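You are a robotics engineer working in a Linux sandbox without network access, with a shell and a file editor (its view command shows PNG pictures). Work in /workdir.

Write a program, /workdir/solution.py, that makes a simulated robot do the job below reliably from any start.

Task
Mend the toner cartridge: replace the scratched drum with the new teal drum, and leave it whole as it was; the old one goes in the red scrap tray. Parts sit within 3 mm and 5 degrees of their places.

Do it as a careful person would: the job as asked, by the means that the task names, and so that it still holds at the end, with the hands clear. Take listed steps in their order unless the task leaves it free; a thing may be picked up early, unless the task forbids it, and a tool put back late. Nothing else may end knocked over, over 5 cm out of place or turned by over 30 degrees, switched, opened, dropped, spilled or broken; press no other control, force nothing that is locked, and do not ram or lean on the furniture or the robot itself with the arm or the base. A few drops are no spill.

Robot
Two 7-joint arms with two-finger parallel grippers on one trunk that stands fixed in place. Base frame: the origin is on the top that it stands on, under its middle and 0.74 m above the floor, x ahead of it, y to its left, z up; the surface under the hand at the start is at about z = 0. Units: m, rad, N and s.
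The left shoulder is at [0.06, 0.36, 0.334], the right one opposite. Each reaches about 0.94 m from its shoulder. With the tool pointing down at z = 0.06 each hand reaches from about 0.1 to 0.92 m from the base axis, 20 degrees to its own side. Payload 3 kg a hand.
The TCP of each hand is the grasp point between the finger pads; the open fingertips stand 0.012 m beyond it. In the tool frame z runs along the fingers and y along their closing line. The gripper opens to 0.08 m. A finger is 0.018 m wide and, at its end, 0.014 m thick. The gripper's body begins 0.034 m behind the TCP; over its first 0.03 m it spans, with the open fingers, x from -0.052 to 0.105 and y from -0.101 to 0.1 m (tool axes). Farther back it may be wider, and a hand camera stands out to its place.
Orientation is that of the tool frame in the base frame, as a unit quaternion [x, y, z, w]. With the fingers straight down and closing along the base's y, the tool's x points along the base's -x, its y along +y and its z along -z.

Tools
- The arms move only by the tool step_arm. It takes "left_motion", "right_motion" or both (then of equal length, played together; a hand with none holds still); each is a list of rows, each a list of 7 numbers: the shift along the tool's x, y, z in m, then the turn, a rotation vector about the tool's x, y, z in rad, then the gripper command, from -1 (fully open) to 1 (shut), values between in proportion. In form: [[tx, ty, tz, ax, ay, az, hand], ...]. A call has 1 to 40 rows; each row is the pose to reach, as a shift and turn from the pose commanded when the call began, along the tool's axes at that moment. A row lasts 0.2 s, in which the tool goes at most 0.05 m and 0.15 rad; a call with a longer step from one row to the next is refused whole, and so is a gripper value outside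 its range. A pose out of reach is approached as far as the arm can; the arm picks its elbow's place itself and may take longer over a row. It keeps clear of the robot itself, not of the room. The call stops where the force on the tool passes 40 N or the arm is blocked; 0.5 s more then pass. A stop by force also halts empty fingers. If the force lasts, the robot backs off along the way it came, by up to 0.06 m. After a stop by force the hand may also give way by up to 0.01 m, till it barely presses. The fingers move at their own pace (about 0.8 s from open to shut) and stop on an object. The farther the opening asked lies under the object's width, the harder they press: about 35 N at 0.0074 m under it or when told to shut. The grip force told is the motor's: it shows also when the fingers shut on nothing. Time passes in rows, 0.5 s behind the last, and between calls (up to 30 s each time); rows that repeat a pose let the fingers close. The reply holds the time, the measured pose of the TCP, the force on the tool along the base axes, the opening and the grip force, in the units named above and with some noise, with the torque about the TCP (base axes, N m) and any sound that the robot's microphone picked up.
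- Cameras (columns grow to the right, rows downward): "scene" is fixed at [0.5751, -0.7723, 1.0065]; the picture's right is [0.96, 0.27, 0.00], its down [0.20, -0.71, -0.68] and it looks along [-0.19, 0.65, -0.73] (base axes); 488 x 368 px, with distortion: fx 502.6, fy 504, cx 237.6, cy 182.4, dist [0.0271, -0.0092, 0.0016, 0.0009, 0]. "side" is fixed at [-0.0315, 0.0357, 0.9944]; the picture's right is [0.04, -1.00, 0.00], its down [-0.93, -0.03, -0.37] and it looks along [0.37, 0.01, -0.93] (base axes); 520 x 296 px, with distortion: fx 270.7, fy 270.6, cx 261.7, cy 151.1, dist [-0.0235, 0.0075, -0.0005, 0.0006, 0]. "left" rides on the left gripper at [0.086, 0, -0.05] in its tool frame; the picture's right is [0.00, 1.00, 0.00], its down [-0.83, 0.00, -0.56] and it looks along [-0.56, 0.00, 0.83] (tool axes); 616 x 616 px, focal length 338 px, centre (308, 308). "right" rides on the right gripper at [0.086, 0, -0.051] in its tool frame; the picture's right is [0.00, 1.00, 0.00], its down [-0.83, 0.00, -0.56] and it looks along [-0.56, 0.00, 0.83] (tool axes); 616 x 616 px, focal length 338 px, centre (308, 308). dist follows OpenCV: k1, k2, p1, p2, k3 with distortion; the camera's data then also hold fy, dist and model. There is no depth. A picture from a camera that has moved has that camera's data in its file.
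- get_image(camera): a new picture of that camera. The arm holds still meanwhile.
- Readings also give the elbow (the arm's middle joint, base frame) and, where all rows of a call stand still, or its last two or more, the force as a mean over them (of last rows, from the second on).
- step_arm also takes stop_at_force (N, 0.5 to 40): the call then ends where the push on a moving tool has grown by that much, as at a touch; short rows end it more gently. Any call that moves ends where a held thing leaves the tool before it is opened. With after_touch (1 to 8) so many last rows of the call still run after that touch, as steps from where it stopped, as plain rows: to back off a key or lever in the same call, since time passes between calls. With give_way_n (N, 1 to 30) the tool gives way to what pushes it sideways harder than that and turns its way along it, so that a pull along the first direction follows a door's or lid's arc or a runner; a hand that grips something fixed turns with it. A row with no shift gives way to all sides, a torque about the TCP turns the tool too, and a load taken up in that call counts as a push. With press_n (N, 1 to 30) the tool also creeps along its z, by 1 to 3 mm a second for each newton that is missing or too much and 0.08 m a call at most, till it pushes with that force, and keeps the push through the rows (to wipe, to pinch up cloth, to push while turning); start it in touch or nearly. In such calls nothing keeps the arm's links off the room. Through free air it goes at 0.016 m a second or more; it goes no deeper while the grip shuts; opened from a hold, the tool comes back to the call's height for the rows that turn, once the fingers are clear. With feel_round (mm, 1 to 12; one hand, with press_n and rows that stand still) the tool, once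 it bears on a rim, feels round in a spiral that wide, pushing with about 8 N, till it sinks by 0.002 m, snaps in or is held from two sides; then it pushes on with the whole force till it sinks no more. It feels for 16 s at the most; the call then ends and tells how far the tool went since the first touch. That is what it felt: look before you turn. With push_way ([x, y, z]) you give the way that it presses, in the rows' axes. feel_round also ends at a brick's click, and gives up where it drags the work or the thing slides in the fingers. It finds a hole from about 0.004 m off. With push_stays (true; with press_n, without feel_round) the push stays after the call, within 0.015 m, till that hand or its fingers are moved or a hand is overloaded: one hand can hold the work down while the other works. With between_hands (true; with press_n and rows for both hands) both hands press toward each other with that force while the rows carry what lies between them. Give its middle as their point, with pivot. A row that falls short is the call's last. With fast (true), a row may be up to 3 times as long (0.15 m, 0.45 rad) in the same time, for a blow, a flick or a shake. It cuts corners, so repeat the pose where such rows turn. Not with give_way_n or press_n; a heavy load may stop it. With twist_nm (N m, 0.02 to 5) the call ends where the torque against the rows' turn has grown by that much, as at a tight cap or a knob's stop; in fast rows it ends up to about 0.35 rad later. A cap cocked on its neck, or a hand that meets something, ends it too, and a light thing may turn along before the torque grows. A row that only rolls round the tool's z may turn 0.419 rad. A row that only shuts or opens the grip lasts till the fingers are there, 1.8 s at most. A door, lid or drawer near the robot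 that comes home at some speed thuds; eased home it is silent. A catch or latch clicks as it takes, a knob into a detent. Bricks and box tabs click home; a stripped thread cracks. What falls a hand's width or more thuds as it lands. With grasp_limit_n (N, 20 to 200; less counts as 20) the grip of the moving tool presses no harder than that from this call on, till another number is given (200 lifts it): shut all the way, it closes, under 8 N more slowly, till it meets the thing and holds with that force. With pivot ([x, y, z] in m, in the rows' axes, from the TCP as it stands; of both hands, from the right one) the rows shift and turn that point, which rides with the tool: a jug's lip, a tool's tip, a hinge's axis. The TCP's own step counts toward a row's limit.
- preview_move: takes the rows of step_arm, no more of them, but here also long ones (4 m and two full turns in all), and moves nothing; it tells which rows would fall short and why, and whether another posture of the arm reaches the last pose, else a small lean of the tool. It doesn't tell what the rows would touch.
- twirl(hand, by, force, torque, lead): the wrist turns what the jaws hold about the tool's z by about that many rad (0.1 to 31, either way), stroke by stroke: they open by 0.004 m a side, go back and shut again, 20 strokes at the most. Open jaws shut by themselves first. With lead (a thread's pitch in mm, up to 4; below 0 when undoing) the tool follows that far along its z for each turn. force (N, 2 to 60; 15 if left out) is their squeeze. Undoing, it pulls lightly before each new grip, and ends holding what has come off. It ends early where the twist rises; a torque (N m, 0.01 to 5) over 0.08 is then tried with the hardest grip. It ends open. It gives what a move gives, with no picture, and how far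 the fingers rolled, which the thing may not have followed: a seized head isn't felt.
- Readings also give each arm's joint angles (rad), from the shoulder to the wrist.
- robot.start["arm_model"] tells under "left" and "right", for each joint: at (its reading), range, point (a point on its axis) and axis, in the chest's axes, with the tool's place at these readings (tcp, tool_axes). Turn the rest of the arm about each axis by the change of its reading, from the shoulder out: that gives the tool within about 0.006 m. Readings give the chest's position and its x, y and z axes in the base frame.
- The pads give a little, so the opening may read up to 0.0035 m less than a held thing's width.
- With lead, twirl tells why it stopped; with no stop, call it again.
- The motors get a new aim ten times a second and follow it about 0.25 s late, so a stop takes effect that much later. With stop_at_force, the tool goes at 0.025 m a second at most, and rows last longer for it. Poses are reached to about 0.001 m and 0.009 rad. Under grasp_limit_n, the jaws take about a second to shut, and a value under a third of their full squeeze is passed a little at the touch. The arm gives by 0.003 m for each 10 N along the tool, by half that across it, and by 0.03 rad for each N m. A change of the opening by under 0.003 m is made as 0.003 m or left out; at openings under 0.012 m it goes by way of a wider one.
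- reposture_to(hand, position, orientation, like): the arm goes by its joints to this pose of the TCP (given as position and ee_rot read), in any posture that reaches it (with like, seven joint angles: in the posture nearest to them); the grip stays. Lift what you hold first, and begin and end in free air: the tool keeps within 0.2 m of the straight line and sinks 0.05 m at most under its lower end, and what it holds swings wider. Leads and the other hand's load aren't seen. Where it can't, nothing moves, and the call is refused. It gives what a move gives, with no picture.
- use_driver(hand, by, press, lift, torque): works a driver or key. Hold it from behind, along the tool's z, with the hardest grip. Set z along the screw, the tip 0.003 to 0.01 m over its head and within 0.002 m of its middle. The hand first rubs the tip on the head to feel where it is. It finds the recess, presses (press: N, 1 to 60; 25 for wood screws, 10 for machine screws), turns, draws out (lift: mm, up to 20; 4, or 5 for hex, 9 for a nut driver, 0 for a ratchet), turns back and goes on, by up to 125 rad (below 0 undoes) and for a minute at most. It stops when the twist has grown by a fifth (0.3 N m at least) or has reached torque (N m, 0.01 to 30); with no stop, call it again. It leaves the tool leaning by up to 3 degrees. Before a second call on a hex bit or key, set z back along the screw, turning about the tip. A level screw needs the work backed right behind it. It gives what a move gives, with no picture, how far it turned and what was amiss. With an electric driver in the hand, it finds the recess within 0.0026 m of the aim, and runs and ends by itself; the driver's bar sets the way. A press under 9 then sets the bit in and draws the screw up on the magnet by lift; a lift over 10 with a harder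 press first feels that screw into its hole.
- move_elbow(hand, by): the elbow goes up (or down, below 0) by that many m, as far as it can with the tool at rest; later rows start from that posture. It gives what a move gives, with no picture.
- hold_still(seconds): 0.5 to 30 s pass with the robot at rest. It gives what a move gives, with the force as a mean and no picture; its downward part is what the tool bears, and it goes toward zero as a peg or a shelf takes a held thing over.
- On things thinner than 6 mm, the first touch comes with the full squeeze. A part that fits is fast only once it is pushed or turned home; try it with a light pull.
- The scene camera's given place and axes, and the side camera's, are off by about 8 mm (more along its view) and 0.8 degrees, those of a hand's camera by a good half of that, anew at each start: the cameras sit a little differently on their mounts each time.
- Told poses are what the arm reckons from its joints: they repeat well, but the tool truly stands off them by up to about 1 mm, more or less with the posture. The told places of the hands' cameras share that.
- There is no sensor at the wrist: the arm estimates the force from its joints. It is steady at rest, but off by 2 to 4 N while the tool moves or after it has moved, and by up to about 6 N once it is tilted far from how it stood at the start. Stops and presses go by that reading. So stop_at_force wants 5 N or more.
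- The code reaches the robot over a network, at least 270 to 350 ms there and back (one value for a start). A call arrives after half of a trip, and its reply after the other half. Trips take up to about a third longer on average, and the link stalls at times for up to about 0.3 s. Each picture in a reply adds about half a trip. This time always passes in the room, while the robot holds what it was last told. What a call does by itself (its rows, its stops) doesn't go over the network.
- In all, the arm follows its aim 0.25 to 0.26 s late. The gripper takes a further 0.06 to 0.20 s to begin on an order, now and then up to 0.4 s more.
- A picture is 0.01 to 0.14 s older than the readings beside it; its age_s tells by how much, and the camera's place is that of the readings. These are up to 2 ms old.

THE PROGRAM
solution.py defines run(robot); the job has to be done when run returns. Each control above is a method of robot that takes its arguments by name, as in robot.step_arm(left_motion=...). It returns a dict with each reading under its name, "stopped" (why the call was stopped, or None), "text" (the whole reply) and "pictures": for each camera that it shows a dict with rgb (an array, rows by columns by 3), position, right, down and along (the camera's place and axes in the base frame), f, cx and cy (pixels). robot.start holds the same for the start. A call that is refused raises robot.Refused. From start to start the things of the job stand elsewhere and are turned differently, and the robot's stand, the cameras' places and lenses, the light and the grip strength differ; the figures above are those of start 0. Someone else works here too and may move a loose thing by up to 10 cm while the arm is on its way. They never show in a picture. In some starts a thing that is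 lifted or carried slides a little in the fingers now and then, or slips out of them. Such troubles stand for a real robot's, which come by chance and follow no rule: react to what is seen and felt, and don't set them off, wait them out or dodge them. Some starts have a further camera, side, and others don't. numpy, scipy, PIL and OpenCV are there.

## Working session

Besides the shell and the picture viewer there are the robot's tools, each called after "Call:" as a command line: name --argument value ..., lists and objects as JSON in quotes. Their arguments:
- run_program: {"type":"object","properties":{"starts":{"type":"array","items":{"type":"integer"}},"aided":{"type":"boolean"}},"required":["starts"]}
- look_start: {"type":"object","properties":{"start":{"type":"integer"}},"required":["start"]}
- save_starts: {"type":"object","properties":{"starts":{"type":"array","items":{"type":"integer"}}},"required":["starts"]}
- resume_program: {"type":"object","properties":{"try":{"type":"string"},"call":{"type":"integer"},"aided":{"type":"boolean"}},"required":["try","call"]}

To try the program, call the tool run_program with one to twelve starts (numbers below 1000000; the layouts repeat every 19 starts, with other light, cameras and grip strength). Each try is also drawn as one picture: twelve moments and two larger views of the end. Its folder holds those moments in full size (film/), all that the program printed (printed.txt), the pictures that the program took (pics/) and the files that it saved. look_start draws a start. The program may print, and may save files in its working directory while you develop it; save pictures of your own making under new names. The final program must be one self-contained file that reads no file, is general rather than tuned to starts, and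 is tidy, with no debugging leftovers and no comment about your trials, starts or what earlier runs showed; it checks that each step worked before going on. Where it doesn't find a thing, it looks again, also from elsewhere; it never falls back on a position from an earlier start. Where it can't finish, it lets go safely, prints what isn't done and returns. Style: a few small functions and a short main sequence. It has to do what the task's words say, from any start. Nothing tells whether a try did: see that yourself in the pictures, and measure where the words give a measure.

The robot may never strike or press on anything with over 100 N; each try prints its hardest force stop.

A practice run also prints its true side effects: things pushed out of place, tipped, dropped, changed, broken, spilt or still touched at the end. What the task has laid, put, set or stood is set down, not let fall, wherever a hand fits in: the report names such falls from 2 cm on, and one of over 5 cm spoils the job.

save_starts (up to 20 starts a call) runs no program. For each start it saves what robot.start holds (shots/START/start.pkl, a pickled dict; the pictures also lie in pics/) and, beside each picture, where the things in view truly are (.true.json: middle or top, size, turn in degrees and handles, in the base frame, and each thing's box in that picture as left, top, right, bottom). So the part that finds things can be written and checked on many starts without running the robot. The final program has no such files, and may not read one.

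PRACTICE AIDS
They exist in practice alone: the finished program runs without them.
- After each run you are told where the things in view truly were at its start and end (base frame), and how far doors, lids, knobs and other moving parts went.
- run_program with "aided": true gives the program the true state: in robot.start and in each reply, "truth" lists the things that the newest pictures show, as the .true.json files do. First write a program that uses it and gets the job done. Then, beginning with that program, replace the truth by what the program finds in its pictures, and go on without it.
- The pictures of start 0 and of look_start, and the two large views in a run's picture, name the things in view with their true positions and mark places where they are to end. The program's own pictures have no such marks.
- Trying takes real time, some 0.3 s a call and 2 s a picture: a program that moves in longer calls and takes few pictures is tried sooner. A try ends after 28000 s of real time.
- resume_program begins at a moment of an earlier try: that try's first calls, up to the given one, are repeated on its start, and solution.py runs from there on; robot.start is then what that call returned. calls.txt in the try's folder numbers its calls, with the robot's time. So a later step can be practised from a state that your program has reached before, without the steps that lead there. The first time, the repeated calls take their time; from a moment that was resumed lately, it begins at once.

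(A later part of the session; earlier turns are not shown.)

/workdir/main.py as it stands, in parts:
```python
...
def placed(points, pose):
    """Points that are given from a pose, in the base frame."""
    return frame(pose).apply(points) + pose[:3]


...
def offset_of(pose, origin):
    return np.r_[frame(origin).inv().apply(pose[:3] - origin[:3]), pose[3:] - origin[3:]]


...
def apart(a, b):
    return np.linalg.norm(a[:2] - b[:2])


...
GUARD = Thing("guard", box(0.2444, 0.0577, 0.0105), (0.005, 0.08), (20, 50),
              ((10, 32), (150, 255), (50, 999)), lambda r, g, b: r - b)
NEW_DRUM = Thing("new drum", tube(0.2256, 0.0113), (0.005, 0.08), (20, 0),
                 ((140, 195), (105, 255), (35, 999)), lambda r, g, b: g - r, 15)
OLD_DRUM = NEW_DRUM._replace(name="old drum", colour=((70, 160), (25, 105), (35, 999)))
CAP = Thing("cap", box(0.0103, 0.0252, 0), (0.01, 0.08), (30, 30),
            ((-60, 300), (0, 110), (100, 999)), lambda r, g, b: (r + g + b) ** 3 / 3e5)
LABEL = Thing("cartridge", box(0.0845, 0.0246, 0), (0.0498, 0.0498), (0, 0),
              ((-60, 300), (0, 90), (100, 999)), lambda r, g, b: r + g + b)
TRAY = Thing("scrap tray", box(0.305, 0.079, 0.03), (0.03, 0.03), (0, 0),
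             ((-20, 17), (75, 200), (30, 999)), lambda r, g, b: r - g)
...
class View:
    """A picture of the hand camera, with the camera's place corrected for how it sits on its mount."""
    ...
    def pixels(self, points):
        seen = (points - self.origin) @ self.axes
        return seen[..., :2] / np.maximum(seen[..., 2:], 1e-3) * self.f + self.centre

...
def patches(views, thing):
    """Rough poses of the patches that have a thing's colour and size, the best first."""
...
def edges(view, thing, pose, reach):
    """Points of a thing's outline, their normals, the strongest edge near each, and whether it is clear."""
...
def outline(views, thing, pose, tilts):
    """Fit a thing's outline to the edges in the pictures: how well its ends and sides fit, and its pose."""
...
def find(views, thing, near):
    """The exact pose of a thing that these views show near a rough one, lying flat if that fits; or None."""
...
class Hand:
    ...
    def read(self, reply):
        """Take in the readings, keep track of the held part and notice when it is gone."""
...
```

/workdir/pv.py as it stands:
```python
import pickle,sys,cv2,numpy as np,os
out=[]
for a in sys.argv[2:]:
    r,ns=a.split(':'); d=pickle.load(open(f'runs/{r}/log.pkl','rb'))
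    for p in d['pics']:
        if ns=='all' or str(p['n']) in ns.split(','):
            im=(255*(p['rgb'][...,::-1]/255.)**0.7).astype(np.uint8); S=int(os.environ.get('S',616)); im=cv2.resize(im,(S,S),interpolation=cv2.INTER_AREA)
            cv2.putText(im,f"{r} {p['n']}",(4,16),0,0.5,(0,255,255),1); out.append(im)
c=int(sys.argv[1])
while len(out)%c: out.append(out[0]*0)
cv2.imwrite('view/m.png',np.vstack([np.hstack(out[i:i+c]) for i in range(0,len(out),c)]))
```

```bash
cd /workdir && cat > tx.py <<'E'
import pickle,sys,numpy as np
d=pickle.load(open('runs/'+sys.argv[1]+'/log.pkl','rb'))
for e in d['log']:
    if str(e['n']) in sys.argv[2].split(','):
        print(e['n'],[l for l in e['text'].split('\n') if not l.startswith(('left_','right_','time','chest','truth'))], e.get('right_joint angles'), e.get('right_elbow'))
E
python3 tx.py 032_start1 49,56,83,84,85 | cut -c1-900; python3 tx.py 032_start2 234,235,233,232 | cut -c1-700;  python3 - <<'E'
import pickle,numpy as np
np.set_printoptions(precision=2,suppress=True,linewidth=200)
for r in ('032_start2','032_start5'):
  d=pickle.load(open(f'/workdir/runs/{r}/log.pkl','rb'))
  for e in d['log']:
    if e['call']=='step_arm' and e['side']=='right' and (e['stack'].endswith('lower') or 'survey>pic' in e['stack']) and e['n']<260: print(e['n'],e['stack'][:22],np.array(e['right_position']),np.array(e['right_joint angles']),np.array(e['right_elbow']))
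import pickle
s=pickle.load(open('/workdir/shots/0/start.pkl','rb')); print([j['range'] for j in s['arm_model']['right']['joints']] if 'joints' in s['arm_model']['right'] else s['arm_model']['right'])
E
```

```text
49 ['right hand would fall short: row 5, 6, 7, 8, 9, 10, 11 (row 5: the arm would meet the other arm; short by 0.026 m and 0.017 rad; no clear posture reaches the last pose from here)'] None None
56 ['right hand would fall short: row 11 (row 11: the arm is stretched; short by 0.011 m and 0.0 rad; no clear posture reaches the last pose from here; it does with the tool turned by [0.524, 0.0, 0.0] rad about the base axes)'] None None
83 ["left joints allow a turn about the tool's z of: [4.538, -2.094]"] [0.929, 0.208, 0.475, 2.625, -0.298, 0.344, 0.103] [0.112, -0.228, 0.628]
84 ["right hand out of reach, approached as far as the arm can: row 7 (row 7: the arm would meet the robot's body; short by 0.022 m and 0.0 rad)", "right joints allow a turn about the tool's z of: [0.0, -1.745]"] [0.958, 0.609, 0.393, 1.897, -0.354, 0.702, -0.012] [0.1741, -0.143, 0.55]
85 ["right hand out of reach, approached as far as the arm can: row 1 (row 1: the arm would meet the robot's body; short by 0.004 m and 0.0 rad)", "right joints allow a turn about the tool's z of: [0.0, -1.745]"] [0.958, 0.609, 0.393, 1.897, -0.354, 0.702, -0.014] [0.1741, -0.143, 0.55]
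232 ['taken'] None None
233 ["right joints allow a turn about the tool's z of: [1.745, -3.316]"] [-0.579, -0.389, 1.817, 2.356, 0.41, 0.906, -0.639] [-0.0121, -0.217, 0.6189]
234 ['taken'] None None
235 ["right hand would fall short: row 4, 5, 6, 7 (row 4: the arm would meet the robot's body; short by 0.021 m and 0.035 rad; another posture of the arm reaches the last pose)"] None None
4 survey>picture>travel> [0.36 0.05 0.28] [0.6  0.04 0.28 2.14 0.21 1.14 0.77] [ 0.12 -0.29  0.65]
6 survey>picture>travel> [0.28 0.08 0.3 ] [ 0.73  0.12  0.46  1.98 -0.21  1.47 -0.3 ] [ 0.12 -0.26  0.64]
8 survey>picture>travel> [0.26 0.05 0.28] [ 0.83 -0.25  0.33  2.5  -0.11  0.82 -1.92] [ 0.04 -0.34  0.66]
10 survey>picture>travel> [0.28 0.   0.17] [ 0.64 -0.11  0.39  2.7   0.2   0.47 -0.71] [ 0.08 -0.31  0.66]
12 survey>picture>travel> [0.2  0.08 0.14] [ 0.74  0.22  0.54  2.34 -0.25  0.89 -0.1 ] [ 0.13 -0.24  0.63]
14 survey>picture>travel> [0.3  0.25 0.25] [ 0.84  0.54  0.47  1.55 -0.3   1.28 -0.2 ] [ 0.18 -0.17  0.57]
35 bring>grasp>lower [0.21 0.09 0.07] [ 0.76  0.34  0.43  2.47 -0.39  0.38 -0.04] [ 0.16 -0.21  0.61]
44 bring>set_down>lower [0.11 0.09 0.03] [ 1.01  0.44  0.35  2.49 -0.56  0.28  0.3 ] [ 0.14 -0.17  0.59]
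67 bring>grasp>lower [ 0.2  -0.05  0.06] [ 0.67  0.17  0.36  2.86 -0.49  0.14 -0.06] [ 0.14 -0.26  0.63]
76 bring>set_down>lower [ 0.26 -0.01  0.07] [ 0.51  0.21  0.45  2.7  -0.35  0.26 -0.27] [ 0.16 -0.26  0.63]
103 bring>grasp>lower [0.2  0.23 0.06] [ 0.81  0.68  0.52  1.98 -0.57  0.61  0.14] [ 0.21 -0.15  0.53]
112 bring>set_down>lower [0.26 0.19 0.07] [ 0.69  0.62  0.52  2.05 -0.54  0.6   0.01] [ 0.22 -0.17  0.55]
139 bring>grasp>lower [0.2  0.09 0.04] [ 0.52  0.52  0.63  2.41 -0.82  0.41  0.28] [ 0.22 -0.21  0.58]
144 bring>set_down>lower [0.43 0.09 0.03] [ 0.27  0.76  0.59  2.   -0.74  0.61 -0.2 ] [ 0.31 -0.25  0.52]
171 bring>grasp>lower [0.32 0.11 0.03] [ 0.37  0.66  0.62  2.19 -0.79  0.52  0.02] [ 0.27 -0.23  0.54]
176 bring>push_home>set_do [0.2  0.09 0.04] [ 0.5   0.53  0.65  2.41 -0.83  0.42  0.29] [ 0.23 -0.21  0.57]
199 bring>grasp>lower [0.26 0.19 0.07] [ 0.47  0.73  0.75  2.02 -0.76  0.7   0.12] [ 0.26 -0.19  0.53]
204 bring>push_home>set_do [0.2  0.23 0.06] [ 0.61  0.78  0.73  1.96 -0.8   0.72  0.27] [ 0.25 -0.16  0.52]
219 bring>grasp>lower [ 0.26 -0.01  0.07] [ 0.12  0.29  0.79  2.67 -0.68  0.33 -0.02] [ 0.2  -0.28  0.62]
224 bring>push_home>set_do [ 0.2  -0.05  0.06] [ 0.24  0.22  0.71  2.83 -0.78  0.2   0.14] [ 0.17 -0.28  0.63]
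4 survey>picture>travel> [0.36 0.05 0.28] [0.66 0.04 0.21 2.14 0.21 1.15 0.77] [ 0.12 -0.29  0.65]
6 survey>picture>travel> [0.28 0.08 0.3 ] [ 0.79  0.12  0.4   1.98 -0.2   1.47 -0.31] [ 0.12 -0.26  0.64]
8 survey>picture>travel> [0.26 0.05 0.28] [ 0.93 -0.25  0.23  2.5  -0.14  0.81 -1.89] [ 0.05 -0.35  0.66]
10 survey>picture>travel> [ 0.28 -0.    0.17] [ 0.73 -0.11  0.3   2.7   0.15  0.47 -0.68] [ 0.08 -0.31  0.66]
12 survey>picture>travel> [0.2  0.08 0.14] [ 0.83  0.21  0.45  2.33 -0.21  0.88 -0.13] [ 0.13 -0.23  0.63]
14 survey>picture>travel> [0.3  0.25 0.25] [ 0.87  0.53  0.43  1.55 -0.28  1.28 -0.21] [ 0.18 -0.17  0.57]
37 bring>grasp>lower [0.16 0.09 0.07] [ 0.9   0.32  0.4   2.51 -0.33  0.36  0.03] [ 0.14 -0.21  0.61]
46 bring>set_down>lower [0.28 0.35 0.03] [ 1.02  1.07  0.36  1.25 -0.39  0.89 -0.12] [ 0.2  -0.08  0.42]
69 bring>grasp>lower [ 0.15 -0.05  0.06] [ 0.23  0.24  0.82  2.85 -0.96  0.21  0.42] [ 0.17 -0.27  0.63]
82 free_hand>set_down>low [ 0.21 -0.01  0.07] [ 0.12  0.27  0.88  2.73 -0.73  0.31  0.12] [ 0.19 -0.28  0.63]
111 bring>grasp>lower [0.15 0.23 0.06] [-1.09 -0.67  2.57  2.1   0.97  0.4  -0.84] [-0.02 -0.12  0.54]
120 bring>set_down>lower [0.21 0.19 0.07] [-1.14 -0.62  2.51  2.17  1.03  0.43 -1.01] [ 0.   -0.12  0.55]
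147 bring>grasp>lower [0.15 0.09 0.04] [-1.06 -0.48  2.56  2.45  0.75  0.38 -0.73] [-0.   -0.16  0.58]
152 bring>set_down>lower [0.39 0.09 0.02] [-1.52 -0.72  2.52  2.11  0.78  0.56 -1.15] [ 0.1  -0.1   0.53]
179 bring>grasp>lower [0.28 0.05 0.03] [-1.34 -0.52  2.55  2.43  0.83  0.38 -1.09] [ 0.05 -0.14  0.57]
184 bring>push_home>set_do [0.15 0.09 0.04] [-1.03 -0.49  2.54  2.45  0.79  0.38 -0.76] [-0.01 -0.16  0.58]
211 bring>grasp>lower [0.21 0.19 0.07] [-1.15 -0.61  2.52  2.17  1.03  0.43 -1.02] [ 0.01 -0.13  0.55]
216 bring>push_home>set_do [0.15 0.23 0.06] [-1.07 -0.67  2.55  2.1   1.    0.41 -0.87] [-0.02 -0.12  0.54]
219 bring>push_home>set_do [0.15 0.23 0.06] [-1.07 -0.67  2.54  2.09  0.99  0.42 -0.87] [-0.02 -0.12  0.54]
222 bring>push_home>set_do [0.15 0.23 0.06] [-1.07 -0.68  2.55  2.1   1.    0.41 -0.87] [-0.02 -0.12  0.54]
237 bring>grasp>lower [ 0.21 -0.01  0.07] [-1.13 -0.24  2.43  2.73  0.62  0.28 -0.86] [ 0.05 -0.21  0.63]
242 bring>push_home>set_do [ 0.15 -0.04  0.05] [-0.92 -0.22  2.42  2.85  0.84  0.2  -0.89] [ 0.03 -0.23  0.63]
{'at': [0.30421, 0.28239, 0.07208, 1.76174, -0.02321, 1.09746, 0.38467], 'range': [[-2.86234, 2.86234], [-1.72788, 1.72788], [-2.86234, 2.86234], [0.10472, 3.03687], [-2.86234, 2.86234], [-0.57596, 3.12414], [-3.64774, 2.07694]], 'point': [[0.06, -0.36, 0.0], [0.06, -0.36, 0.0], [0.144, -0.3336, 0.3035], [0.2176, -0.3043, 0.2806], [0.5702, -0.1639, 0.1793], [0.5702, -0.1639, 0.1793], [0.6519, -0.131, 0.0723]], 'axis': [[0.0, 0.0, 1.0], [-0.2995, 0.9541, 0.0], [0.2658, 0.0834, 0.9604], [-0.3648, 0.9309, 0.0201], [0.8256, 0.3334, -0.4552], [-0.3747, 0.9271, -0.0007], [0.001, -0.0003, -1.0]], 'slides': [False, False, False, False, False, False, False], 'tcp': [0.652, -0.131, -0.0277], 'tool_axes': [[-1.0, 0.0006, -0.001], [0.0006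, 1.0, -0.0003], [0.001, -0.0003, -1.0]]}
```

```bash
cd /workdir && python3 pv.py 3 032_start0:181,183 032_start5:250,252 032_start1:9,15
```

```text
(no output)
```

View /workdir/view/m.png

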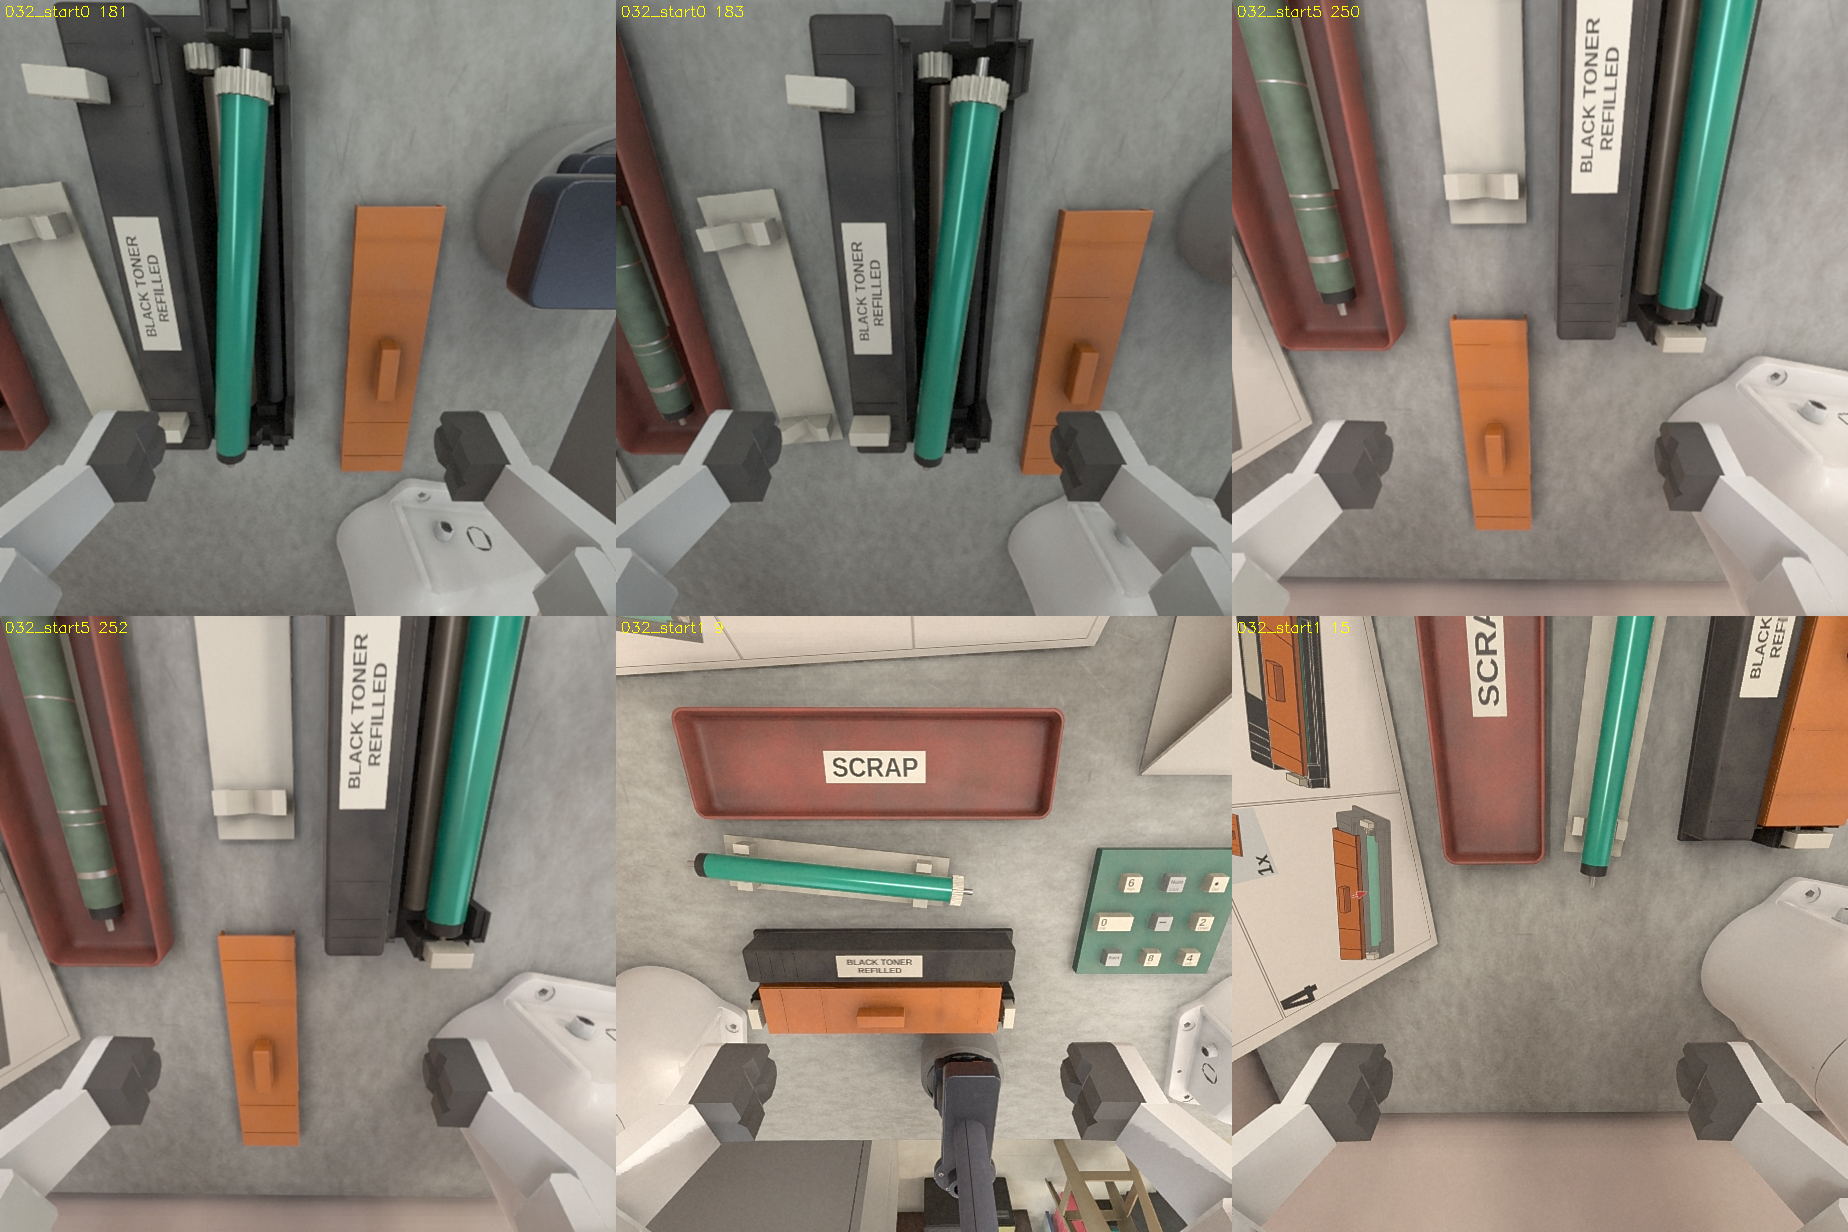

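```bash
cd /workdir && python3 lg.py runs/032_start5 62 86 | cut -c1-200; python3 lg.py runs/032_start12 135 176 | cut -c1-200; python3 lg.py runs/032_start10 268 322 | cut -c1-200; python3 tx.py 032_start5 74,75,76 | cut -c1-600
```

```text
65 bring>grasp>reaches OK
66 bring>grasp>reaches OK
67 112s bring>grasp>hover>travel>move R [148.4 -46.6  88.5] e[ 0.7 -1.1  0.5] o32.2 F[0 1 1] 
68 113s bring>grasp>hover>move R [147.8 -44.4  78.4] e[0.1 1.1 0.4] o32.2 F[-1  0  0] 
69 116s bring>grasp>lower R [147.8 -45.9  55.6] e[ 0.1 -0.4 -0.4] o32.2 F[1 0 0] 
70 118s bring>grasp>jaws R [147.8 -46.1  55.4] e[ 0.  -0.2 -0.2] o25.2 F[1 0 1] 
71 122s bring>pull_of>move L [214.6 127.2  80.5] e[-0.5  0.3 -0. ] o0.0 F[ 1  2 -2] 
72 125s bring>pull_of>lower L [215.3 125.2  66.2] e[ 0.9 -0.4  9.6] o0.0 F[ 1  0 -1] STOP in row 13 
73 128s bring>pull_of L [215.4 125.1  65.7] e[ 0.1 -0.1 -0.5] o0.0 F[-3 -1 27] 
74 129s bring>pull_of>move R [148.5 -44.9  56.5] e[  0.8   1.3 -12.8] o25.2 F[ 2  4 -2] heard: pop STOP in row 3 ( C[148. 224.  46.] -90/0 C[149. -42.  48.] -90/0 O[148.  91.  34.] -90/15 B[177.  92. 
75 134s bring>pull_of>move L [499.7 400.6 450.4] e[ 0.3  1.2 -0.9] o0.0 F[ 1  0 -1]  C[147. 224.  46.] -90/0 C[148. -43.  48.] -90/0 B[176.  91.  25.] -90/0
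76 137s free_ha>find_ca>locate>look>picture>travel>move R [179.5 134.8 174.4] e[ 0.6 -0.4 -0.7] o25.2 F[0 0 0]  C[180. 136. 164.] -90/10 O[147.  91.  34.] -90/15
78 139s free_ha>find_ca>locate>look>picture>travel>move R [239.3 135.9 174.4] e[-0.2  0.2 -0.6] o25.2 F[0 1 0]  C[239. 137. 164.] -90/10
80 142s free_ha>set_dow>hover>travel>move R [209.4 -12.5  96.5] e[ 0.3 -0.3  0.1] o25.2 F[2 2 0]  C[209.  -9.  84.] -90/0
81 144s free_ha>set_dow>hover>move R [208.9 -11.9  86.5] e[-0.2  0.3  0.1] o25.2 F[1 0 2]  C[209.  -9.  74.] -90/0
82 147s free_ha>set_dow>lower R [209.7 -11.5  71.3] e[0.6 0.7 9.3] o25.2 F[0 2 2] STOP in row 14  C[210.  -8.  59.] -90/0
83 149s free_ha>release>jaws R [209.7 -11.5  71.3] e[0. 0. 0.] o32.2 F[0 2 0] 
84 151s free_ha>release>move R [209.6 -11.9 111.1] e[-0.1 -0.4 -0.2] o32.2 F[ 0  0 -1] 
135 bring>grasp>reaches OK
136 bring>grasp>reaches OK
137 254s bring>grasp>hover>travel>move R [150.7  39.9  72.4] e[-0.2 -0.  -0.1] o30.6 F[-2  0  0] 
138 255s bring>grasp>hover>move R [151.   39.8  62.4] e[ 0.1 -0.1 -0.1] o30.6 F[-1  2  0] 
139 258s bring>grasp>lower R [151.1  39.8  50.5] e[ 0.2 -0.1 10. ] o30.6 F[-1  0  2] 
140 260s bring>grasp>jaws R [151.2  42.3  57.4] e[0.1 2.5 6.9] o0.0 F[-2  1 19]  C[212. 140.  59.] -91/0 O[151.  41.  34.] -90/4 B[180.  40.  25.] -90/0
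141 263s bring>grasp>release>jaws R [151.3  42.4  57.8] e[0.1 0.1 0.4] o31.0 F[0 0 0]  O[151.  40.  34.] -90/15
142 264s bring>grasp>release>move R [150.2  39.3  90.3] e[-1.1 -3.1 -7.5] o31.0 F[-1 -1  1] 
151 bring>grasp>reaches OK
152 bring>grasp>reaches OK
153 279s bring>grasp>hover>travel>move R [150.5  40.8  72.4] e[-1.   0.8 -0.1] o31.0 F[-2  0  1] 
154 280s bring>grasp>hover>move R [151.8  39.7  62.6] e[ 0.3 -0.3  0.1] o31.0 F[-2  0  0] 
155 283s bring>grasp>lower R [151.3  40.1  48.3] e[-0.2  0.1  7.8] o31.0 F[-2  0  2] 
156 285s bring>grasp>jaws R [151.3  40.   48.3] e[ 0.  -0.1  0. ] o22.0 F[-1 -1  2] 
157 287s bring>grasp>release>jaws R [151.1  39.9  48.3] e[-0.2 -0.1  0. ] o31.0 F[0 0 1] 
158 289s bring>grasp>release>move R [151.1  39.4  88.1] e[ 0.  -0.5 -0.2] o31.0 F[-1  1 -2] 
167 bring>grasp>reaches OK
168 bring>grasp>reaches OK
169 304s bring>grasp>hover>travel>move R [151.2  40.1  72.1] e[-0.3  0.1 -0.4] o31.0 F[-1  0  1] 
170 305s bring>grasp>hover>move R [152.3  39.4  62.5] e[ 0.8 -0.6  0. ] o31.0 F[-1  0  0] 
171 308s bring>grasp>lower R [151.4  40.9  40.9] e[-0.1  0.9  0.4] o31.0 F[0 0 1] 
172 310s bring>grasp>jaws R [151.2  40.8  40.9] e[-0.2 -0.1  0. ] o22.3 F[0 0 1] 
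173 312s bring>move R [151.   40.5  65.6] e[-0.2 -0.3 -0.3] o22.3 F[-1  0 -2]  O[151.  40.  58.] -90/15
174 315s bring>set_dow>hover>travel>move R [382.6  40.1  51.8] e[-0.4 -0.7 -0.1] o22.3 F[-1 -1  0]  O[383.  40.  45.] -90/15
175 317s bring>set_dow>hover>move R [383.9  41.3  42.5] e[0.9 0.5 0.6] o22.3 F[-2 -1  0]  O[384.  41.  35.] -89/15
176 321s bring>set_dow>lower R [382.5  40.6  23.9] e[-0.5 -0.2  6.4] o22.3 F[-1  1  3] STOP in row 16  O[382.  40.  17.] -90/15
268 417s bring>push_ho>set_dow>hover>move R [209.6  96.   90.4] e[-0.1  0.5  0.3] o13.3 F[ 0 -1 -1]  G[210.  95.  74.] -90/0
269 422s bring>push_ho>set_dow>lower R [210.2  96.5  74.5] e[ 0.5  1.  15.2] o13.3 F[ 1 -2  4] STOP in row 18  N[201.  96.  34.] -90/4 C[201. 229.  46.] -90/0 C[201. -37.  46.] -90/0 G[210.  96.  58.]
270 423s bring>push_ho>set_dow>hover>travel>move R [209.6  96.4  99.4] e[-0.1 -0.6 -0.7] o13.3 F[ 0 -2 -2]  C[201. 228.  46.] -90/0 C[201. -38.  46.] -90/0 G[210.  96.  83.] -90/0 B[229.  95.  25.] -9
271 425s bring>push_ho>set_dow>hover>move R [209.7  96.3  90.5] e[-0.  -0.7  0.4] o13.3 F[ 0 -2  0]  G[210.  96.  74.] -90/0
272 429s bring>push_ho>set_dow>lower R [209.5  98.4  74.3] e[-0.2  1.4 15. ] o13.3 F[ 1 -1  2] STOP in row 17  N[201.  97.  34.] -90/15 C[201. 230.  46.] -90/0 C[200. -36.  46.] -90/0 G[209.  98.  58.
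273 430s bring>push_ho>set_dow>hover>travel>move R [210.  93. 100.] e[ 0.3 -1.  -0.1] o13.3 F[ 1 -1 -2]  N[200.  97.  34.] -90/15 C[199. -36.  46.] -90/0 G[210.  93.  83.] -90/0
274 432s bring>push_ho>set_dow>hover>move R [209.4  93.7  90.2] e[-0.3 -0.3  0.1] o13.3 F[-1  0  0]  G[209.  93.  73.] -90/0
275 436s bring>push_ho>set_dow>lower R [210.1  95.3  75.6] e[ 0.4  1.3 16.3] o13.3 F[-1 -3  4] STOP in row 18  N[201.  97.  34.] -90/15 G[210.  95.  59.] -90/1
276 438s bring>push_ho>set_dow>hover>travel>move R [209.4  96.9  99.5] e[-0.3 -1.6 -0.6] o13.3 F[0 0 0]  G[209.  97.  83.] -90/0
277 439s bring>push_ho>set_dow>hover>move R [210.5  98.9  89.4] e[ 0.8  0.4 -0.7] o13.3 F[ 0 -1 -1]  G[210.  98.  73.] -90/1
278 443s bring>push_ho>set_dow>lower R [209.5  99.7  74.2] e[-0.2  1.2 14.9] o13.3 F[ 1 -1 -1] STOP in row 18  N[201.  98.  34.] -90/15 C[201. 232.  46.] -90/0 C[200. -34.  46.] -90/0 G[210.  99.  58.
279 445s bring>push_ho>set_dow>hover>travel>move R [209.4  91.5  99.8] e[-0.3 -1.  -0.3] o13.3 F[ 1  0 -1]  G[209.  91.  83.] -90/1 B[229.  98.  25.] -90/0
280 446s bring>push_ho>set_dow>hover>move R [209.6  92.7  90. ] e[-0.1  0.2 -0.1] o13.3 F[ 0 -1 -1]  G[209.  92.  74.] -90/0
281 450s bring>push_ho>set_dow>lower R [210.1  93.   74.9] e[ 0.4  0.5 15.6] o13.3 F[ 1 -2 -1] STOP in row 17  G[210.  92.  59.] -90/1
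282 452s bring>push_ho>set_dow>hover>travel>move R [207.8  95.1 100.2] e[ 0.1 -0.4  0.1] o13.3 F[ 0 -1 -1]  G[208.  94.  84.] -90/1
283 453s bring>push_ho>set_dow>hover>move R [207.3  95.3  89.9] e[-0.4 -0.2 -0.2] o13.3 F[-1 -1 -1]  G[207.  95.  73.] -90/1
284 458s bring>push_ho>set_dow>lower R [208.1  95.8  75.1] e[ 0.4  0.3 15.8] o13.3 F[ 1 -2  0] STOP in row 18  N[200.  98.  34.] -90/15 C[200. 232.  46.] -90/0 G[208.  95.  59.] -90/1 B[228.  98.  25.
285 459s bring>push_ho>set_dow>hover>travel>move R [212.3  95.2  99.9] e[ 0.6 -0.3 -0.2] o13.3 F[1 0 0]  G[212.  95.  83.] -90/1
286 461s bring>push_ho>set_dow>hover>move R [211.8  95.3  89.5] e[ 0.1 -0.2 -0.6] o13.3 F[-1 -1  0]  G[212.  95.  73.] -90/1
287 465s bring>push_ho>set_dow>lower R [211.4  96.9  76.8] e[-0.3  1.4 17.5] o13.3 F[ 0 -1  0] STOP in row 17  G[211.  96.  61.] -90/0 B[228.  99.  25.] -90/0
288 467s free_ha>set_dow>hover>travel>move R [104.6  99.   57.8] e[-0.4 -1.  -0.3] o13.3 F[ 0 -1 -1]  G[105.  98.  42.] -90/1
289 468s free_ha>set_dow>hover>move R [105.4  99.8  48.4] e[ 0.4 -0.2  0.3] o13.3 F[ 0 -1 -1]  G[105.  99.  32.] -90/0
290 472s free_ha>set_dow>lower R [104.7 100.7  30.9] e[-0.3  0.7  7.2] o13.3 F[ 0 -1  2] STOP in row 16  G[105. 100.  15.] -90/0
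291 474s free_ha>release>jaws R [104.8 100.5  30.9] e[ 0.1 -0.2  0. ] o35.3 F[ 0 -1  0] 
292 476s free_ha>release>move R [104.7 100.6  71.1] e[-0.1  0.1  0.2] o35.3 F[ 1 -1 -1] 
301 bring>grasp>reaches OK
302 bring>grasp>reaches OK
303 489s bring>grasp>hover>travel>move R [103.6 101.   63.3] e[-1.1  0.4  0.3] o35.3 F[-1 -1 -1] 
304 490s bring>grasp>hover>move R [105.2  99.7  52.8] e[ 0.5 -0.9 -0.2] o35.3 F[ 0 -1  0] 
305 493s bring>grasp>lower R [105.  100.7  30.8] e[ 0.3  0.1 -0.2] o35.3 F[0 0 0] 
306 495s bring>grasp>jaws R [105.  100.6  31. ] e[ 0.  -0.1  0.2] o13.3 F[ 1 -2  0] 
307 497s bring>move R [104.7 100.5  55.3] e[-0.3 -0.1 -0.7] o13.3 F[ 0 -1 -2]  G[105. 100.  39.] -90/0
308 499s bring>push_ho>set_dow>hover>travel>move R [209.   98.8 100.6] e[ 0.2 -0.2  0.6] o13.3 F[0 0 0]  G[209.  98.  84.] -90/0
309 501s bring>push_ho>set_dow>hover>move R [208.2  99.4  90.1] e[-0.6  0.4  0.1] o13.3 F[ 0  0 -1]  G[208.  99.  74.] -90/0
310 505s bring>push_ho>set_dow>lower R [209.8  99.4  74.1] e[ 1.   0.4 14.9] o13.3 F[-1  0 -1] STOP in row 18  N[201.  98.  34.] -90/15 C[201. 231.  46.] -90/0 C[201. -35.  46.] -90/0 G[210.  99.  58.
311 506s bring>push_ho>set_dow>hover>travel>move R [208.6  99.7  99.6] e[-0.2 -0.8 -0.4] o13.3 F[ 1 -1 -1]  C[200. -35.  46.] -90/0 G[209.  99.  83.] -90/0
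312 508s bring>push_ho>set_dow>hover>move R [208.4 100.   89.9] e[-0.4 -0.5 -0.1] o13.3 F[-2 -1 -1]  G[208.  99.  74.] -90/0
313 512s bring>push_ho>set_dow>lower R [209.  101.6  74.8] e[ 0.2  1.1 15.6] o13.3 F[-1 -1 -1] STOP in row 18  N[200.  98.  34.] -90/15 G[209. 101.  59.] -90/1
314 514s bring>push_ho>set_dow>hover>travel>move R [208.8  97.4 100.4] e[ 0.  -0.1  0.4] o13.3 F[-1 -2 -1]  G[209.  96.  84.] -90/1
315 515s bring>push_ho>set_dow>hover>move R [208.7  97.2  89.7] e[-0.1 -0.3 -0.3] o13.3 F[0 0 0]  G[209.  97.  74.] -90/1
316 520s bring>push_ho>set_dow>lower R [209.   98.4  72.8] e[ 0.2  0.9 13.6] o13.3 F[-1 -2 -4] heard: snap STOP in row 19  N[200.  97.  34.] -90/15 C[200. 230.  46.] -90/0 C[200. -36.  46.] -90/0 G[20
317 522s bring>release>jaws R [209.   98.2  73.7] e[ 0.  -0.2  0.9] o35.3 F[ 0 -2  0] 
318 523s bring>release>move R [209.5  97.6 114.1] e[ 0.5 -0.6  0.4] o35.3 F[-1 -2 -2] 
74 ["right joints allow a turn about the tool's z of: [2.967, -4.189]", 'heard: pop', 'stops so far: 1, the hardest at 40 N', 'stopped in row 3 (left hand): the force on the tool passed its limit at 40 N (the readings are from after the stop); the commanded pose is now the measured one'] [0.227, 0.237, 0.824, 2.85, -0.951, 0.209, 0.414] [0.172, -0.2719, 0.6279]
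75 ["left joints allow a turn about the tool's z of: [4.538, -2.269]", 'stops so far: 1, the hardest at 40 N'] [0.225, 0.237, 0.826, 2.852, -0.951, 0.209, 0.412] [0.172, -0.2719, 0.6279]
76 ["right joints allow a turn about the tool's z of: [2.094, -4.189]", 'stops so far: 1, the hardest at 40 N'] [0.295, 0.401, 1.075, 2.21, -0.475, 0.969, 0.119] [0.1919, -0.2441, 0.6101]
```

```bash
cd /workdir && python3 tx.py 032_start12 138,139,155,171 | cut -c1-600; python3 lg.py runs/032_start5 212 224 | cut -c1-200;  python3 lg.py runs/032_start12 255 268 | cut -c1-250; python3 - <<'E'
import pickle,numpy as np
np.set_printoptions(precision=2,suppress=True,linewidth=200)
for r,lo,hi in (('032_start2',224,235),('032_start5',82,100)):
  d=pickle.load(open(f'/workdir/runs/{r}/log.pkl','rb'))
  for e in d['log']:
    if e['call']=='step_arm' and e['side']=='right' and lo<=e['n']<=hi: print(e['n'],e['stack'][:22],np.array(e['right_position']),np.array(e['right_joint angles']),np.array(e['right_elbow']))
E
```

```text
138 ["right joints allow a turn about the tool's z of: [0.0, -3.142]"] [-1.094, -0.291, 2.559, 2.646, 0.562, 0.297, -0.621] [0.0279, -0.1999, 0.617]
139 ["right hand out of reach, approached as far as the arm can: row 7 (row 7: the arm would meet the robot's body; short by 0.005 m and 0.0 rad)", "right joints allow a turn about the tool's z of: [0.0, -3.142]"] [-1.374, -0.291, 2.81, 2.651, 0.424, 0.234, -0.529] [0.054, -0.192, 0.614]
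155 ["right hand out of reach, approached as far as the arm can: row 8 (row 8: the arm would meet the robot's body; short by 0.005 m and 0.0 rad)", "right joints allow a turn about the tool's z of: [0.0, -3.142]"] [-1.417, -0.295, 2.848, 2.653, 0.393, 0.222, -0.506] [0.0581, -0.191, 0.613]
171 ["right joints allow a turn about the tool's z of: [0.0, -1.745]"] [-0.798, -0.497, 2.339, 2.567, 1.049, 0.408, -0.962] [-0.0379, -0.1752, 0.5841]
212 339s bring>grasp>jaws R [210.5 193.3  70.7] e[-0.1 -0.1  0. ] o25.2 F[0 1 0] 
213 341s bring>move R [210.5 192.9  95.5] e[ 0.  -0.4 -0.2] o25.2 F[ 0  1 -1]  C[210. 191.  84.] -90/0
214 343s bring>push_ho>set_dow>hover>travel>move R [150.1 228.3  83.5] e[ 0.   0.3 -0.7] o25.2 F[2 1 0]  C[150. 226.  72.] -90/0
215 345s bring>push_ho>set_dow>hover>move R [150.5 228.2  74.6] e[0.4 0.2 0.4] o25.2 F[1 1 1]  C[151. 226.  63.] -90/0
216 349s bring>push_ho>set_dow>lower R [149.7 228.4  62.5] e[-0.4  0.4 19.1] o25.2 F[1 1 3] STOP in row 17  C[150. 226.  51.] -90/1
217 351s bring>push_ho>set_dow>hover>travel>move R [150.4 229.1  83.7] e[ 0.3 -0.4 -0.5] o25.2 F[1 1 0]  C[151. 227.  72.] -90/0
218 352s bring>push_ho>set_dow>hover>move R [150.  229.4  74.8] e[-0.1 -0.1  0.6] o25.2 F[1 0 1]  C[150. 227.  63.] -90/0
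219 357s bring>push_ho>set_dow>lower R [149.5 230.3  62.3] e[-0.6  0.8 18.9] o25.2 F[1 0 3] STOP in row 17  C[150. 228.  51.] -90/0 C[212.  -8.  59.] -90/0
220 358s bring>push_ho>set_dow>hover>travel>move R [150.  225.9  83.9] e[-0.1 -0.6 -0.3] o25.2 F[2 1 0]  C[150. 224.  72.] -90/0
221 360s bring>push_ho>set_dow>hover>move R [150.2 226.3  74.2] e[ 0.1 -0.2  0. ] o25.2 F[1 1 1]  C[150. 224.  62.] -90/0
222 365s bring>push_ho>set_dow>lower R [150.4 226.5  57.9] e[ 0.3 -0.  14.5] o25.2 F[0 0 1] heard: snap STOP in row 19  N[151.  91.  34.] -90/15 C[151. 224.  46.] -90/0 C[213.  -8.  59.] -90/0 B[180. 
223 366s bring>release>jaws R [150.4 226.5  57.9] e[0. 0. 0.] o32.2 F[0 0 0] 
224 368s bring>release>move R [150.7 226.3  98.2] e[ 0.3 -0.2  0.3] o32.2 F[ 1  1 -1] 
255 438s bring>move R [212.3 -63.4  94.4] e[ 0.1 -0.1  0.1] o25.2 F[-2  0  1]  C[213. -60.  84.] -91/0
256 440s bring>push_ho>set_dow>hover>travel>move R [150.9 -95.6  83.7] e[-0.1  0.1  0.2] o25.2 F[0 0 1]  C[151. -92.  73.] -91/0
257 442s bring>push_ho>set_dow>hover>move R [151.1 -95.   73.9] e[0.1 0.7 0.4] o25.2 F[ 0 -1  2]  C[151. -91.  63.] -90/0
258 446s bring>push_ho>set_dow>lower R [150.4 -96.   56.8] e[-0.6 -0.3 14.1] o25.2 F[-1 -1  1] heard: snap STOP in row 15  C[150. -92.  46.] -90/0
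259 447s bring>release>jaws R [150.4 -96.   56.7] e[ 0.   0.  -0.1] o32.0 F[ 0 -1  1]  C[151. -92.  46.] -90/0
260 449s bring>release>move R [151.5 -95.7  96.4] e[ 1.1  0.3 -0.3] o32.0 F[-2 -2  0] 
224 bring>push_home>set_do [ 0.2  -0.05  0.06] [ 0.24  0.22  0.71  2.83 -0.78  0.2   0.14] [ 0.17 -0.28  0.63]
225 bring>release>jaws [ 0.2  -0.05  0.06] [ 0.24  0.23  0.71  2.82 -0.78  0.2   0.13] [ 0.18 -0.28  0.63]
226 bring>release>move [ 0.2  -0.05  0.1 ] [-0.07 -0.09  1.31  2.89  0.33  0.29 -0.65] [ 0.06 -0.28  0.65]
227 bring>find_cartridge>l [0.23 0.14 0.17] [-0.79 -0.53  2.    2.15  0.5   1.   -0.67] [-0.02 -0.17  0.59]
229 bring>find_cartridge>l [0.29 0.14 0.17] [-0.96 -0.58  2.04  2.07  0.53  1.02 -0.79] [ 0.   -0.15  0.58]
231 bring>locate>look>pict [0.16 0.08 0.17] [-0.35 -0.36  1.72  2.41  0.41  0.9  -0.52] [-0.03 -0.24  0.63]
233 bring>locate>look>pict [0.22 0.08 0.17] [-0.58 -0.39  1.82  2.36  0.41  0.91 -0.64] [-0.01 -0.22  0.62]
82 free_hand>set_down>low [ 0.21 -0.01  0.07] [ 0.12  0.27  0.88  2.73 -0.73  0.31  0.12] [ 0.19 -0.28  0.63]
83 free_hand>release>jaws [ 0.21 -0.01  0.07] [ 0.12  0.27  0.88  2.73 -0.73  0.31  0.12] [ 0.19 -0.28  0.63]
84 free_hand>release>move [ 0.21 -0.01  0.11] [-0.45  0.11  1.55  2.79 -0.31  0.36 -0.19] [ 0.13 -0.3   0.65]
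85 bring>find_cartridge>l [0.18 0.14 0.18] [-0.78 -0.38  2.1   2.21  0.36  0.93 -0.49] [-0.   -0.2   0.61]
87 bring>find_cartridge>l [0.24 0.14 0.18] [-0.91 -0.45  2.11  2.15  0.4   0.97 -0.62] [ 0.01 -0.18  0.6 ]
89 bring>find_cartridge>l [0.18 0.14 0.17] [-0.78 -0.39  2.11  2.21  0.35  0.93 -0.47] [-0.   -0.2   0.61]
91 bring>find_cartridge>l [0.24 0.14 0.17] [-0.92 -0.45  2.12  2.14  0.39  0.97 -0.62] [ 0.01 -0.18  0.6 ]
93 bring>locate>look>pict [0.18 0.06 0.17] [-0.51 -0.09  1.83  2.46  0.06  0.83 -0.3 ] [ 0.06 -0.27  0.65]
95 bring>locate>look>pict [0.24 0.06 0.18] [-0.7  -0.22  1.89  2.4   0.2   0.85 -0.53] [ 0.04 -0.24  0.64]
97 bring>find_cartridge>l [0.18 0.14 0.17] [-0.76 -0.39  2.09  2.21  0.37  0.93 -0.5 ] [-0.01 -0.2   0.61]
99 bring>find_cartridge>l [0.24 0.14 0.18] [-0.92 -0.45  2.12  2.15  0.39  0.96 -0.62] [ 0.01 -0.18  0.6 ]
```

```bash
cd /workdir && cat > ev.py <<'E'
exec(open('main.py').read())
import pickle,sys,time,glob,os,collections
from multiprocessing import Pool
np.set_printoptions(precision=1,suppress=True,linewidth=200)
K=np.array([1000,1000,1000,1,1,1])
TH={t.name:t for t in (GUARD,NEW_DRUM,OLD_DRUM,CAP,LABEL,TRAY)}
ONLY=os.environ.get('T')
def load(r):
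    d=pickle.load(open(r+'/log.pkl','rb')); d['P']={p['n']:p for p in d['pics']}; return d
def views(d,l): return [View(d['P'][n],d['mount'],d['gain']) for n in l['pics']]
def one(r):
    cv2.setNumThreads(1)
    d=load(r); out=[]; seen=set()
    for l in d['looks']:
        if l['true'] is None or (ONLY and l['thing'] not in ONLY.split(',')): continue
        key=(l['thing'],tuple(np.round(l['true'][:3]*400)))
        if key in seen and not ONLY: continue
        seen.add(key)
        th=TH[l['thing']]; V=views(d,l); t0=time.time(); p=find(V,th,l['near']); dt=time.time()-t0
        f=outline(V,th,l['true'] if p is None else p,(0,0))[0]
        out.append((l['thing'],round(l['true'][2]*1000/4)*4,r[5:],l['pics'][0],None if p is None else offset_of(p,l['true'])*K,f,dt,l['tilt']))
    return out
if __name__=='__main__':
    R=[r for a in sys.argv[1:] for r in sorted(glob.glob('runs/'+a+'*')) if os.path.exists(r+'/log.pkl')]
    with Pool(os.cpu_count()) as P: res=sum(P.map(one,R),[])
    G=collections.defaultdict(list)
    for x in res: G[x[:2]].append(x)
    for k in sorted(G):
        E=np.array([x[4] for x in G[k] if x[4] is not None]).reshape(-1,6); F=np.array([x[5] for x in G[k]])
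        print(k,'n',len(G[k]),'mean',E.mean(0)[:4] if len(E) else '','sd',E.std(0) if len(E) else '','fit min/med %.2f %.2f'%(F.min(),np.median(F)),'t%.1f'%max(x[6] for x in G[k]))
        for x in G[k]:
            if x[4] is None or np.abs(x[4][:3]).max()>float(os.environ.get('E',2)): print('     ',x[2],x[3],x[4],'%.2f'%x[5],x[7])
E
nproc; time OMP_NUM_THREADS=1 python3 ev.py 032
```

```text
2
('cap', 68) n 12 mean [-0.1 -0.3  0.4 -0.1] sd [0.6 0.4 1.  0.2 0.  0. ] fit min/med 0.98 1.00 t0.7
      032_start12 224 [-0.5 -0.4  2.4 -0.3 -0.   0. ] 1.00 0
('cartridge', 48) n 19 mean [ 0.3 -0.5 -0.   0. ] sd [0.5 0.5 0.  0.2 0.  0. ] fit min/med 0.99 1.00 t0.3
('guard', 8) n 5 mean [0.1 0.  1.1 0. ] sd [0.6 0.4 0.3 0.1 0.  0. ] fit min/med 0.75 0.80 t0.1
('new drum', 24) n 6 mean [ 0.1 -0.3  0.4  0.1] sd [0.4 0.5 0.5 0.2 0.  0. ] fit min/med 0.96 0.99 t0.1
('new drum', 32) n 4 mean [ 0.7 -0.5  0.8 -0. ] sd [0.7 0.6 0.6 0.2 0.4 0. ] fit min/med 0.62 0.71 t0.4
('new drum', 44) n 5 mean [0.8 0.3 0.7 0.1] sd [0.3 0.1 0.2 0.2 0.1 0. ] fit min/med 0.56 0.61 t0.4
('old drum', 16) n 5 mean [ 1.   0.2  1.1 -0. ] sd [0.9 0.5 1.6 0.2 0.4 0. ] fit min/med 0.26 0.64 t0.3
      032_start10 181 None 0.26 15
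      032_start5 164 [ 2.4  0.1  3.8 -0.2 -0.2 -0. ] 0.56 15
('scrap tray', 32) n 5 mean [-1.3 -2.2  0.  -0.1] sd [0. 0. 0. 0. 0. 0.] fit min/med 0.16 0.20 t0.4
      032_start0 129 None 0.21 0
      032_start10 153 None 0.20 0
      032_start12 128 None 0.19 0
      032_start2 128 None 0.16 0
      032_start5 136 [-1.3 -2.2  0.  -0.1 -0.   0. ] 0.47 0
real	0m10.593s
user	0m17.618s
sys	0m0.349s
```

```bash
cd /workdir && cat > sh.py <<'E'
# sh.py run:picnumber ... : overlay of true (blue) and found (green) outline with edge points
exec(open('ev.py').read().split("def one")[0])
ims=[]; S=float(os.environ.get('S',1.4))
for a in sys.argv[1:]:
    r,n=a.split(':'); d=load('runs/'+r); l=[l for l in d['looks'] if int(n) in l['pics']][0]; th=TH[l['thing']]; V=views(d,l)
    p=find(V,th,l['near']); print(a,l['thing'],'true',None if l['true'] is None else l['true']*K,'found',None if p is None else p*K,[q*K for q in patches(V,th) if apart(q,l['near'])<.13][:4])
    if p is None and l['true'] is not None: p=outline(V,th,l['true'],(0,0))[1]
    if p is None: p=l['near']
    for v in V:
        im=cv2.resize((255*(v.rgb[...,::-1].clip(0,255)/255)**.8).astype(np.uint8),None,fx=S,fy=S,interpolation=cv2.INTER_CUBIC)
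        pts,nr,e,c=edges(v,th,p,4); m=((v.pixels(placed(pts,p))-e)*nr).sum(1)
        for q,cc,mm in zip(e,c,m): cv2.circle(im,tuple(((q+.5)*S).astype(int)),1,(255,0,0) if not cc else (0,255,0) if abs(mm)<1.3 else (0,0,255),-1)
        cx=int(np.clip(v.pixels(p[:3])[0]*S,150*S,466*S)); ims.append(im[:int(520*S),cx-int(150*S):cx+int(150*S)])
cv2.imwrite('view/m.png',np.hstack(ims))
E
python3 sh.py 032_start10:153 032_start10:181
```

```text
032_start10:153 scrap tray true [438. 140.  30.  90.   0.   0.] found None [array([438.3, 135.7,  30. ,  90. ,   0. ,   0. ])]
032_start10:181 old drum true [433. 140.  17.  90.   0.   0.] found None [array([433.5, 139.7,  26.5,  89.8,   0. ,   0. ]), array([435. , 138.4,  17.8,  89.8,   0. ,   0. ])]
```

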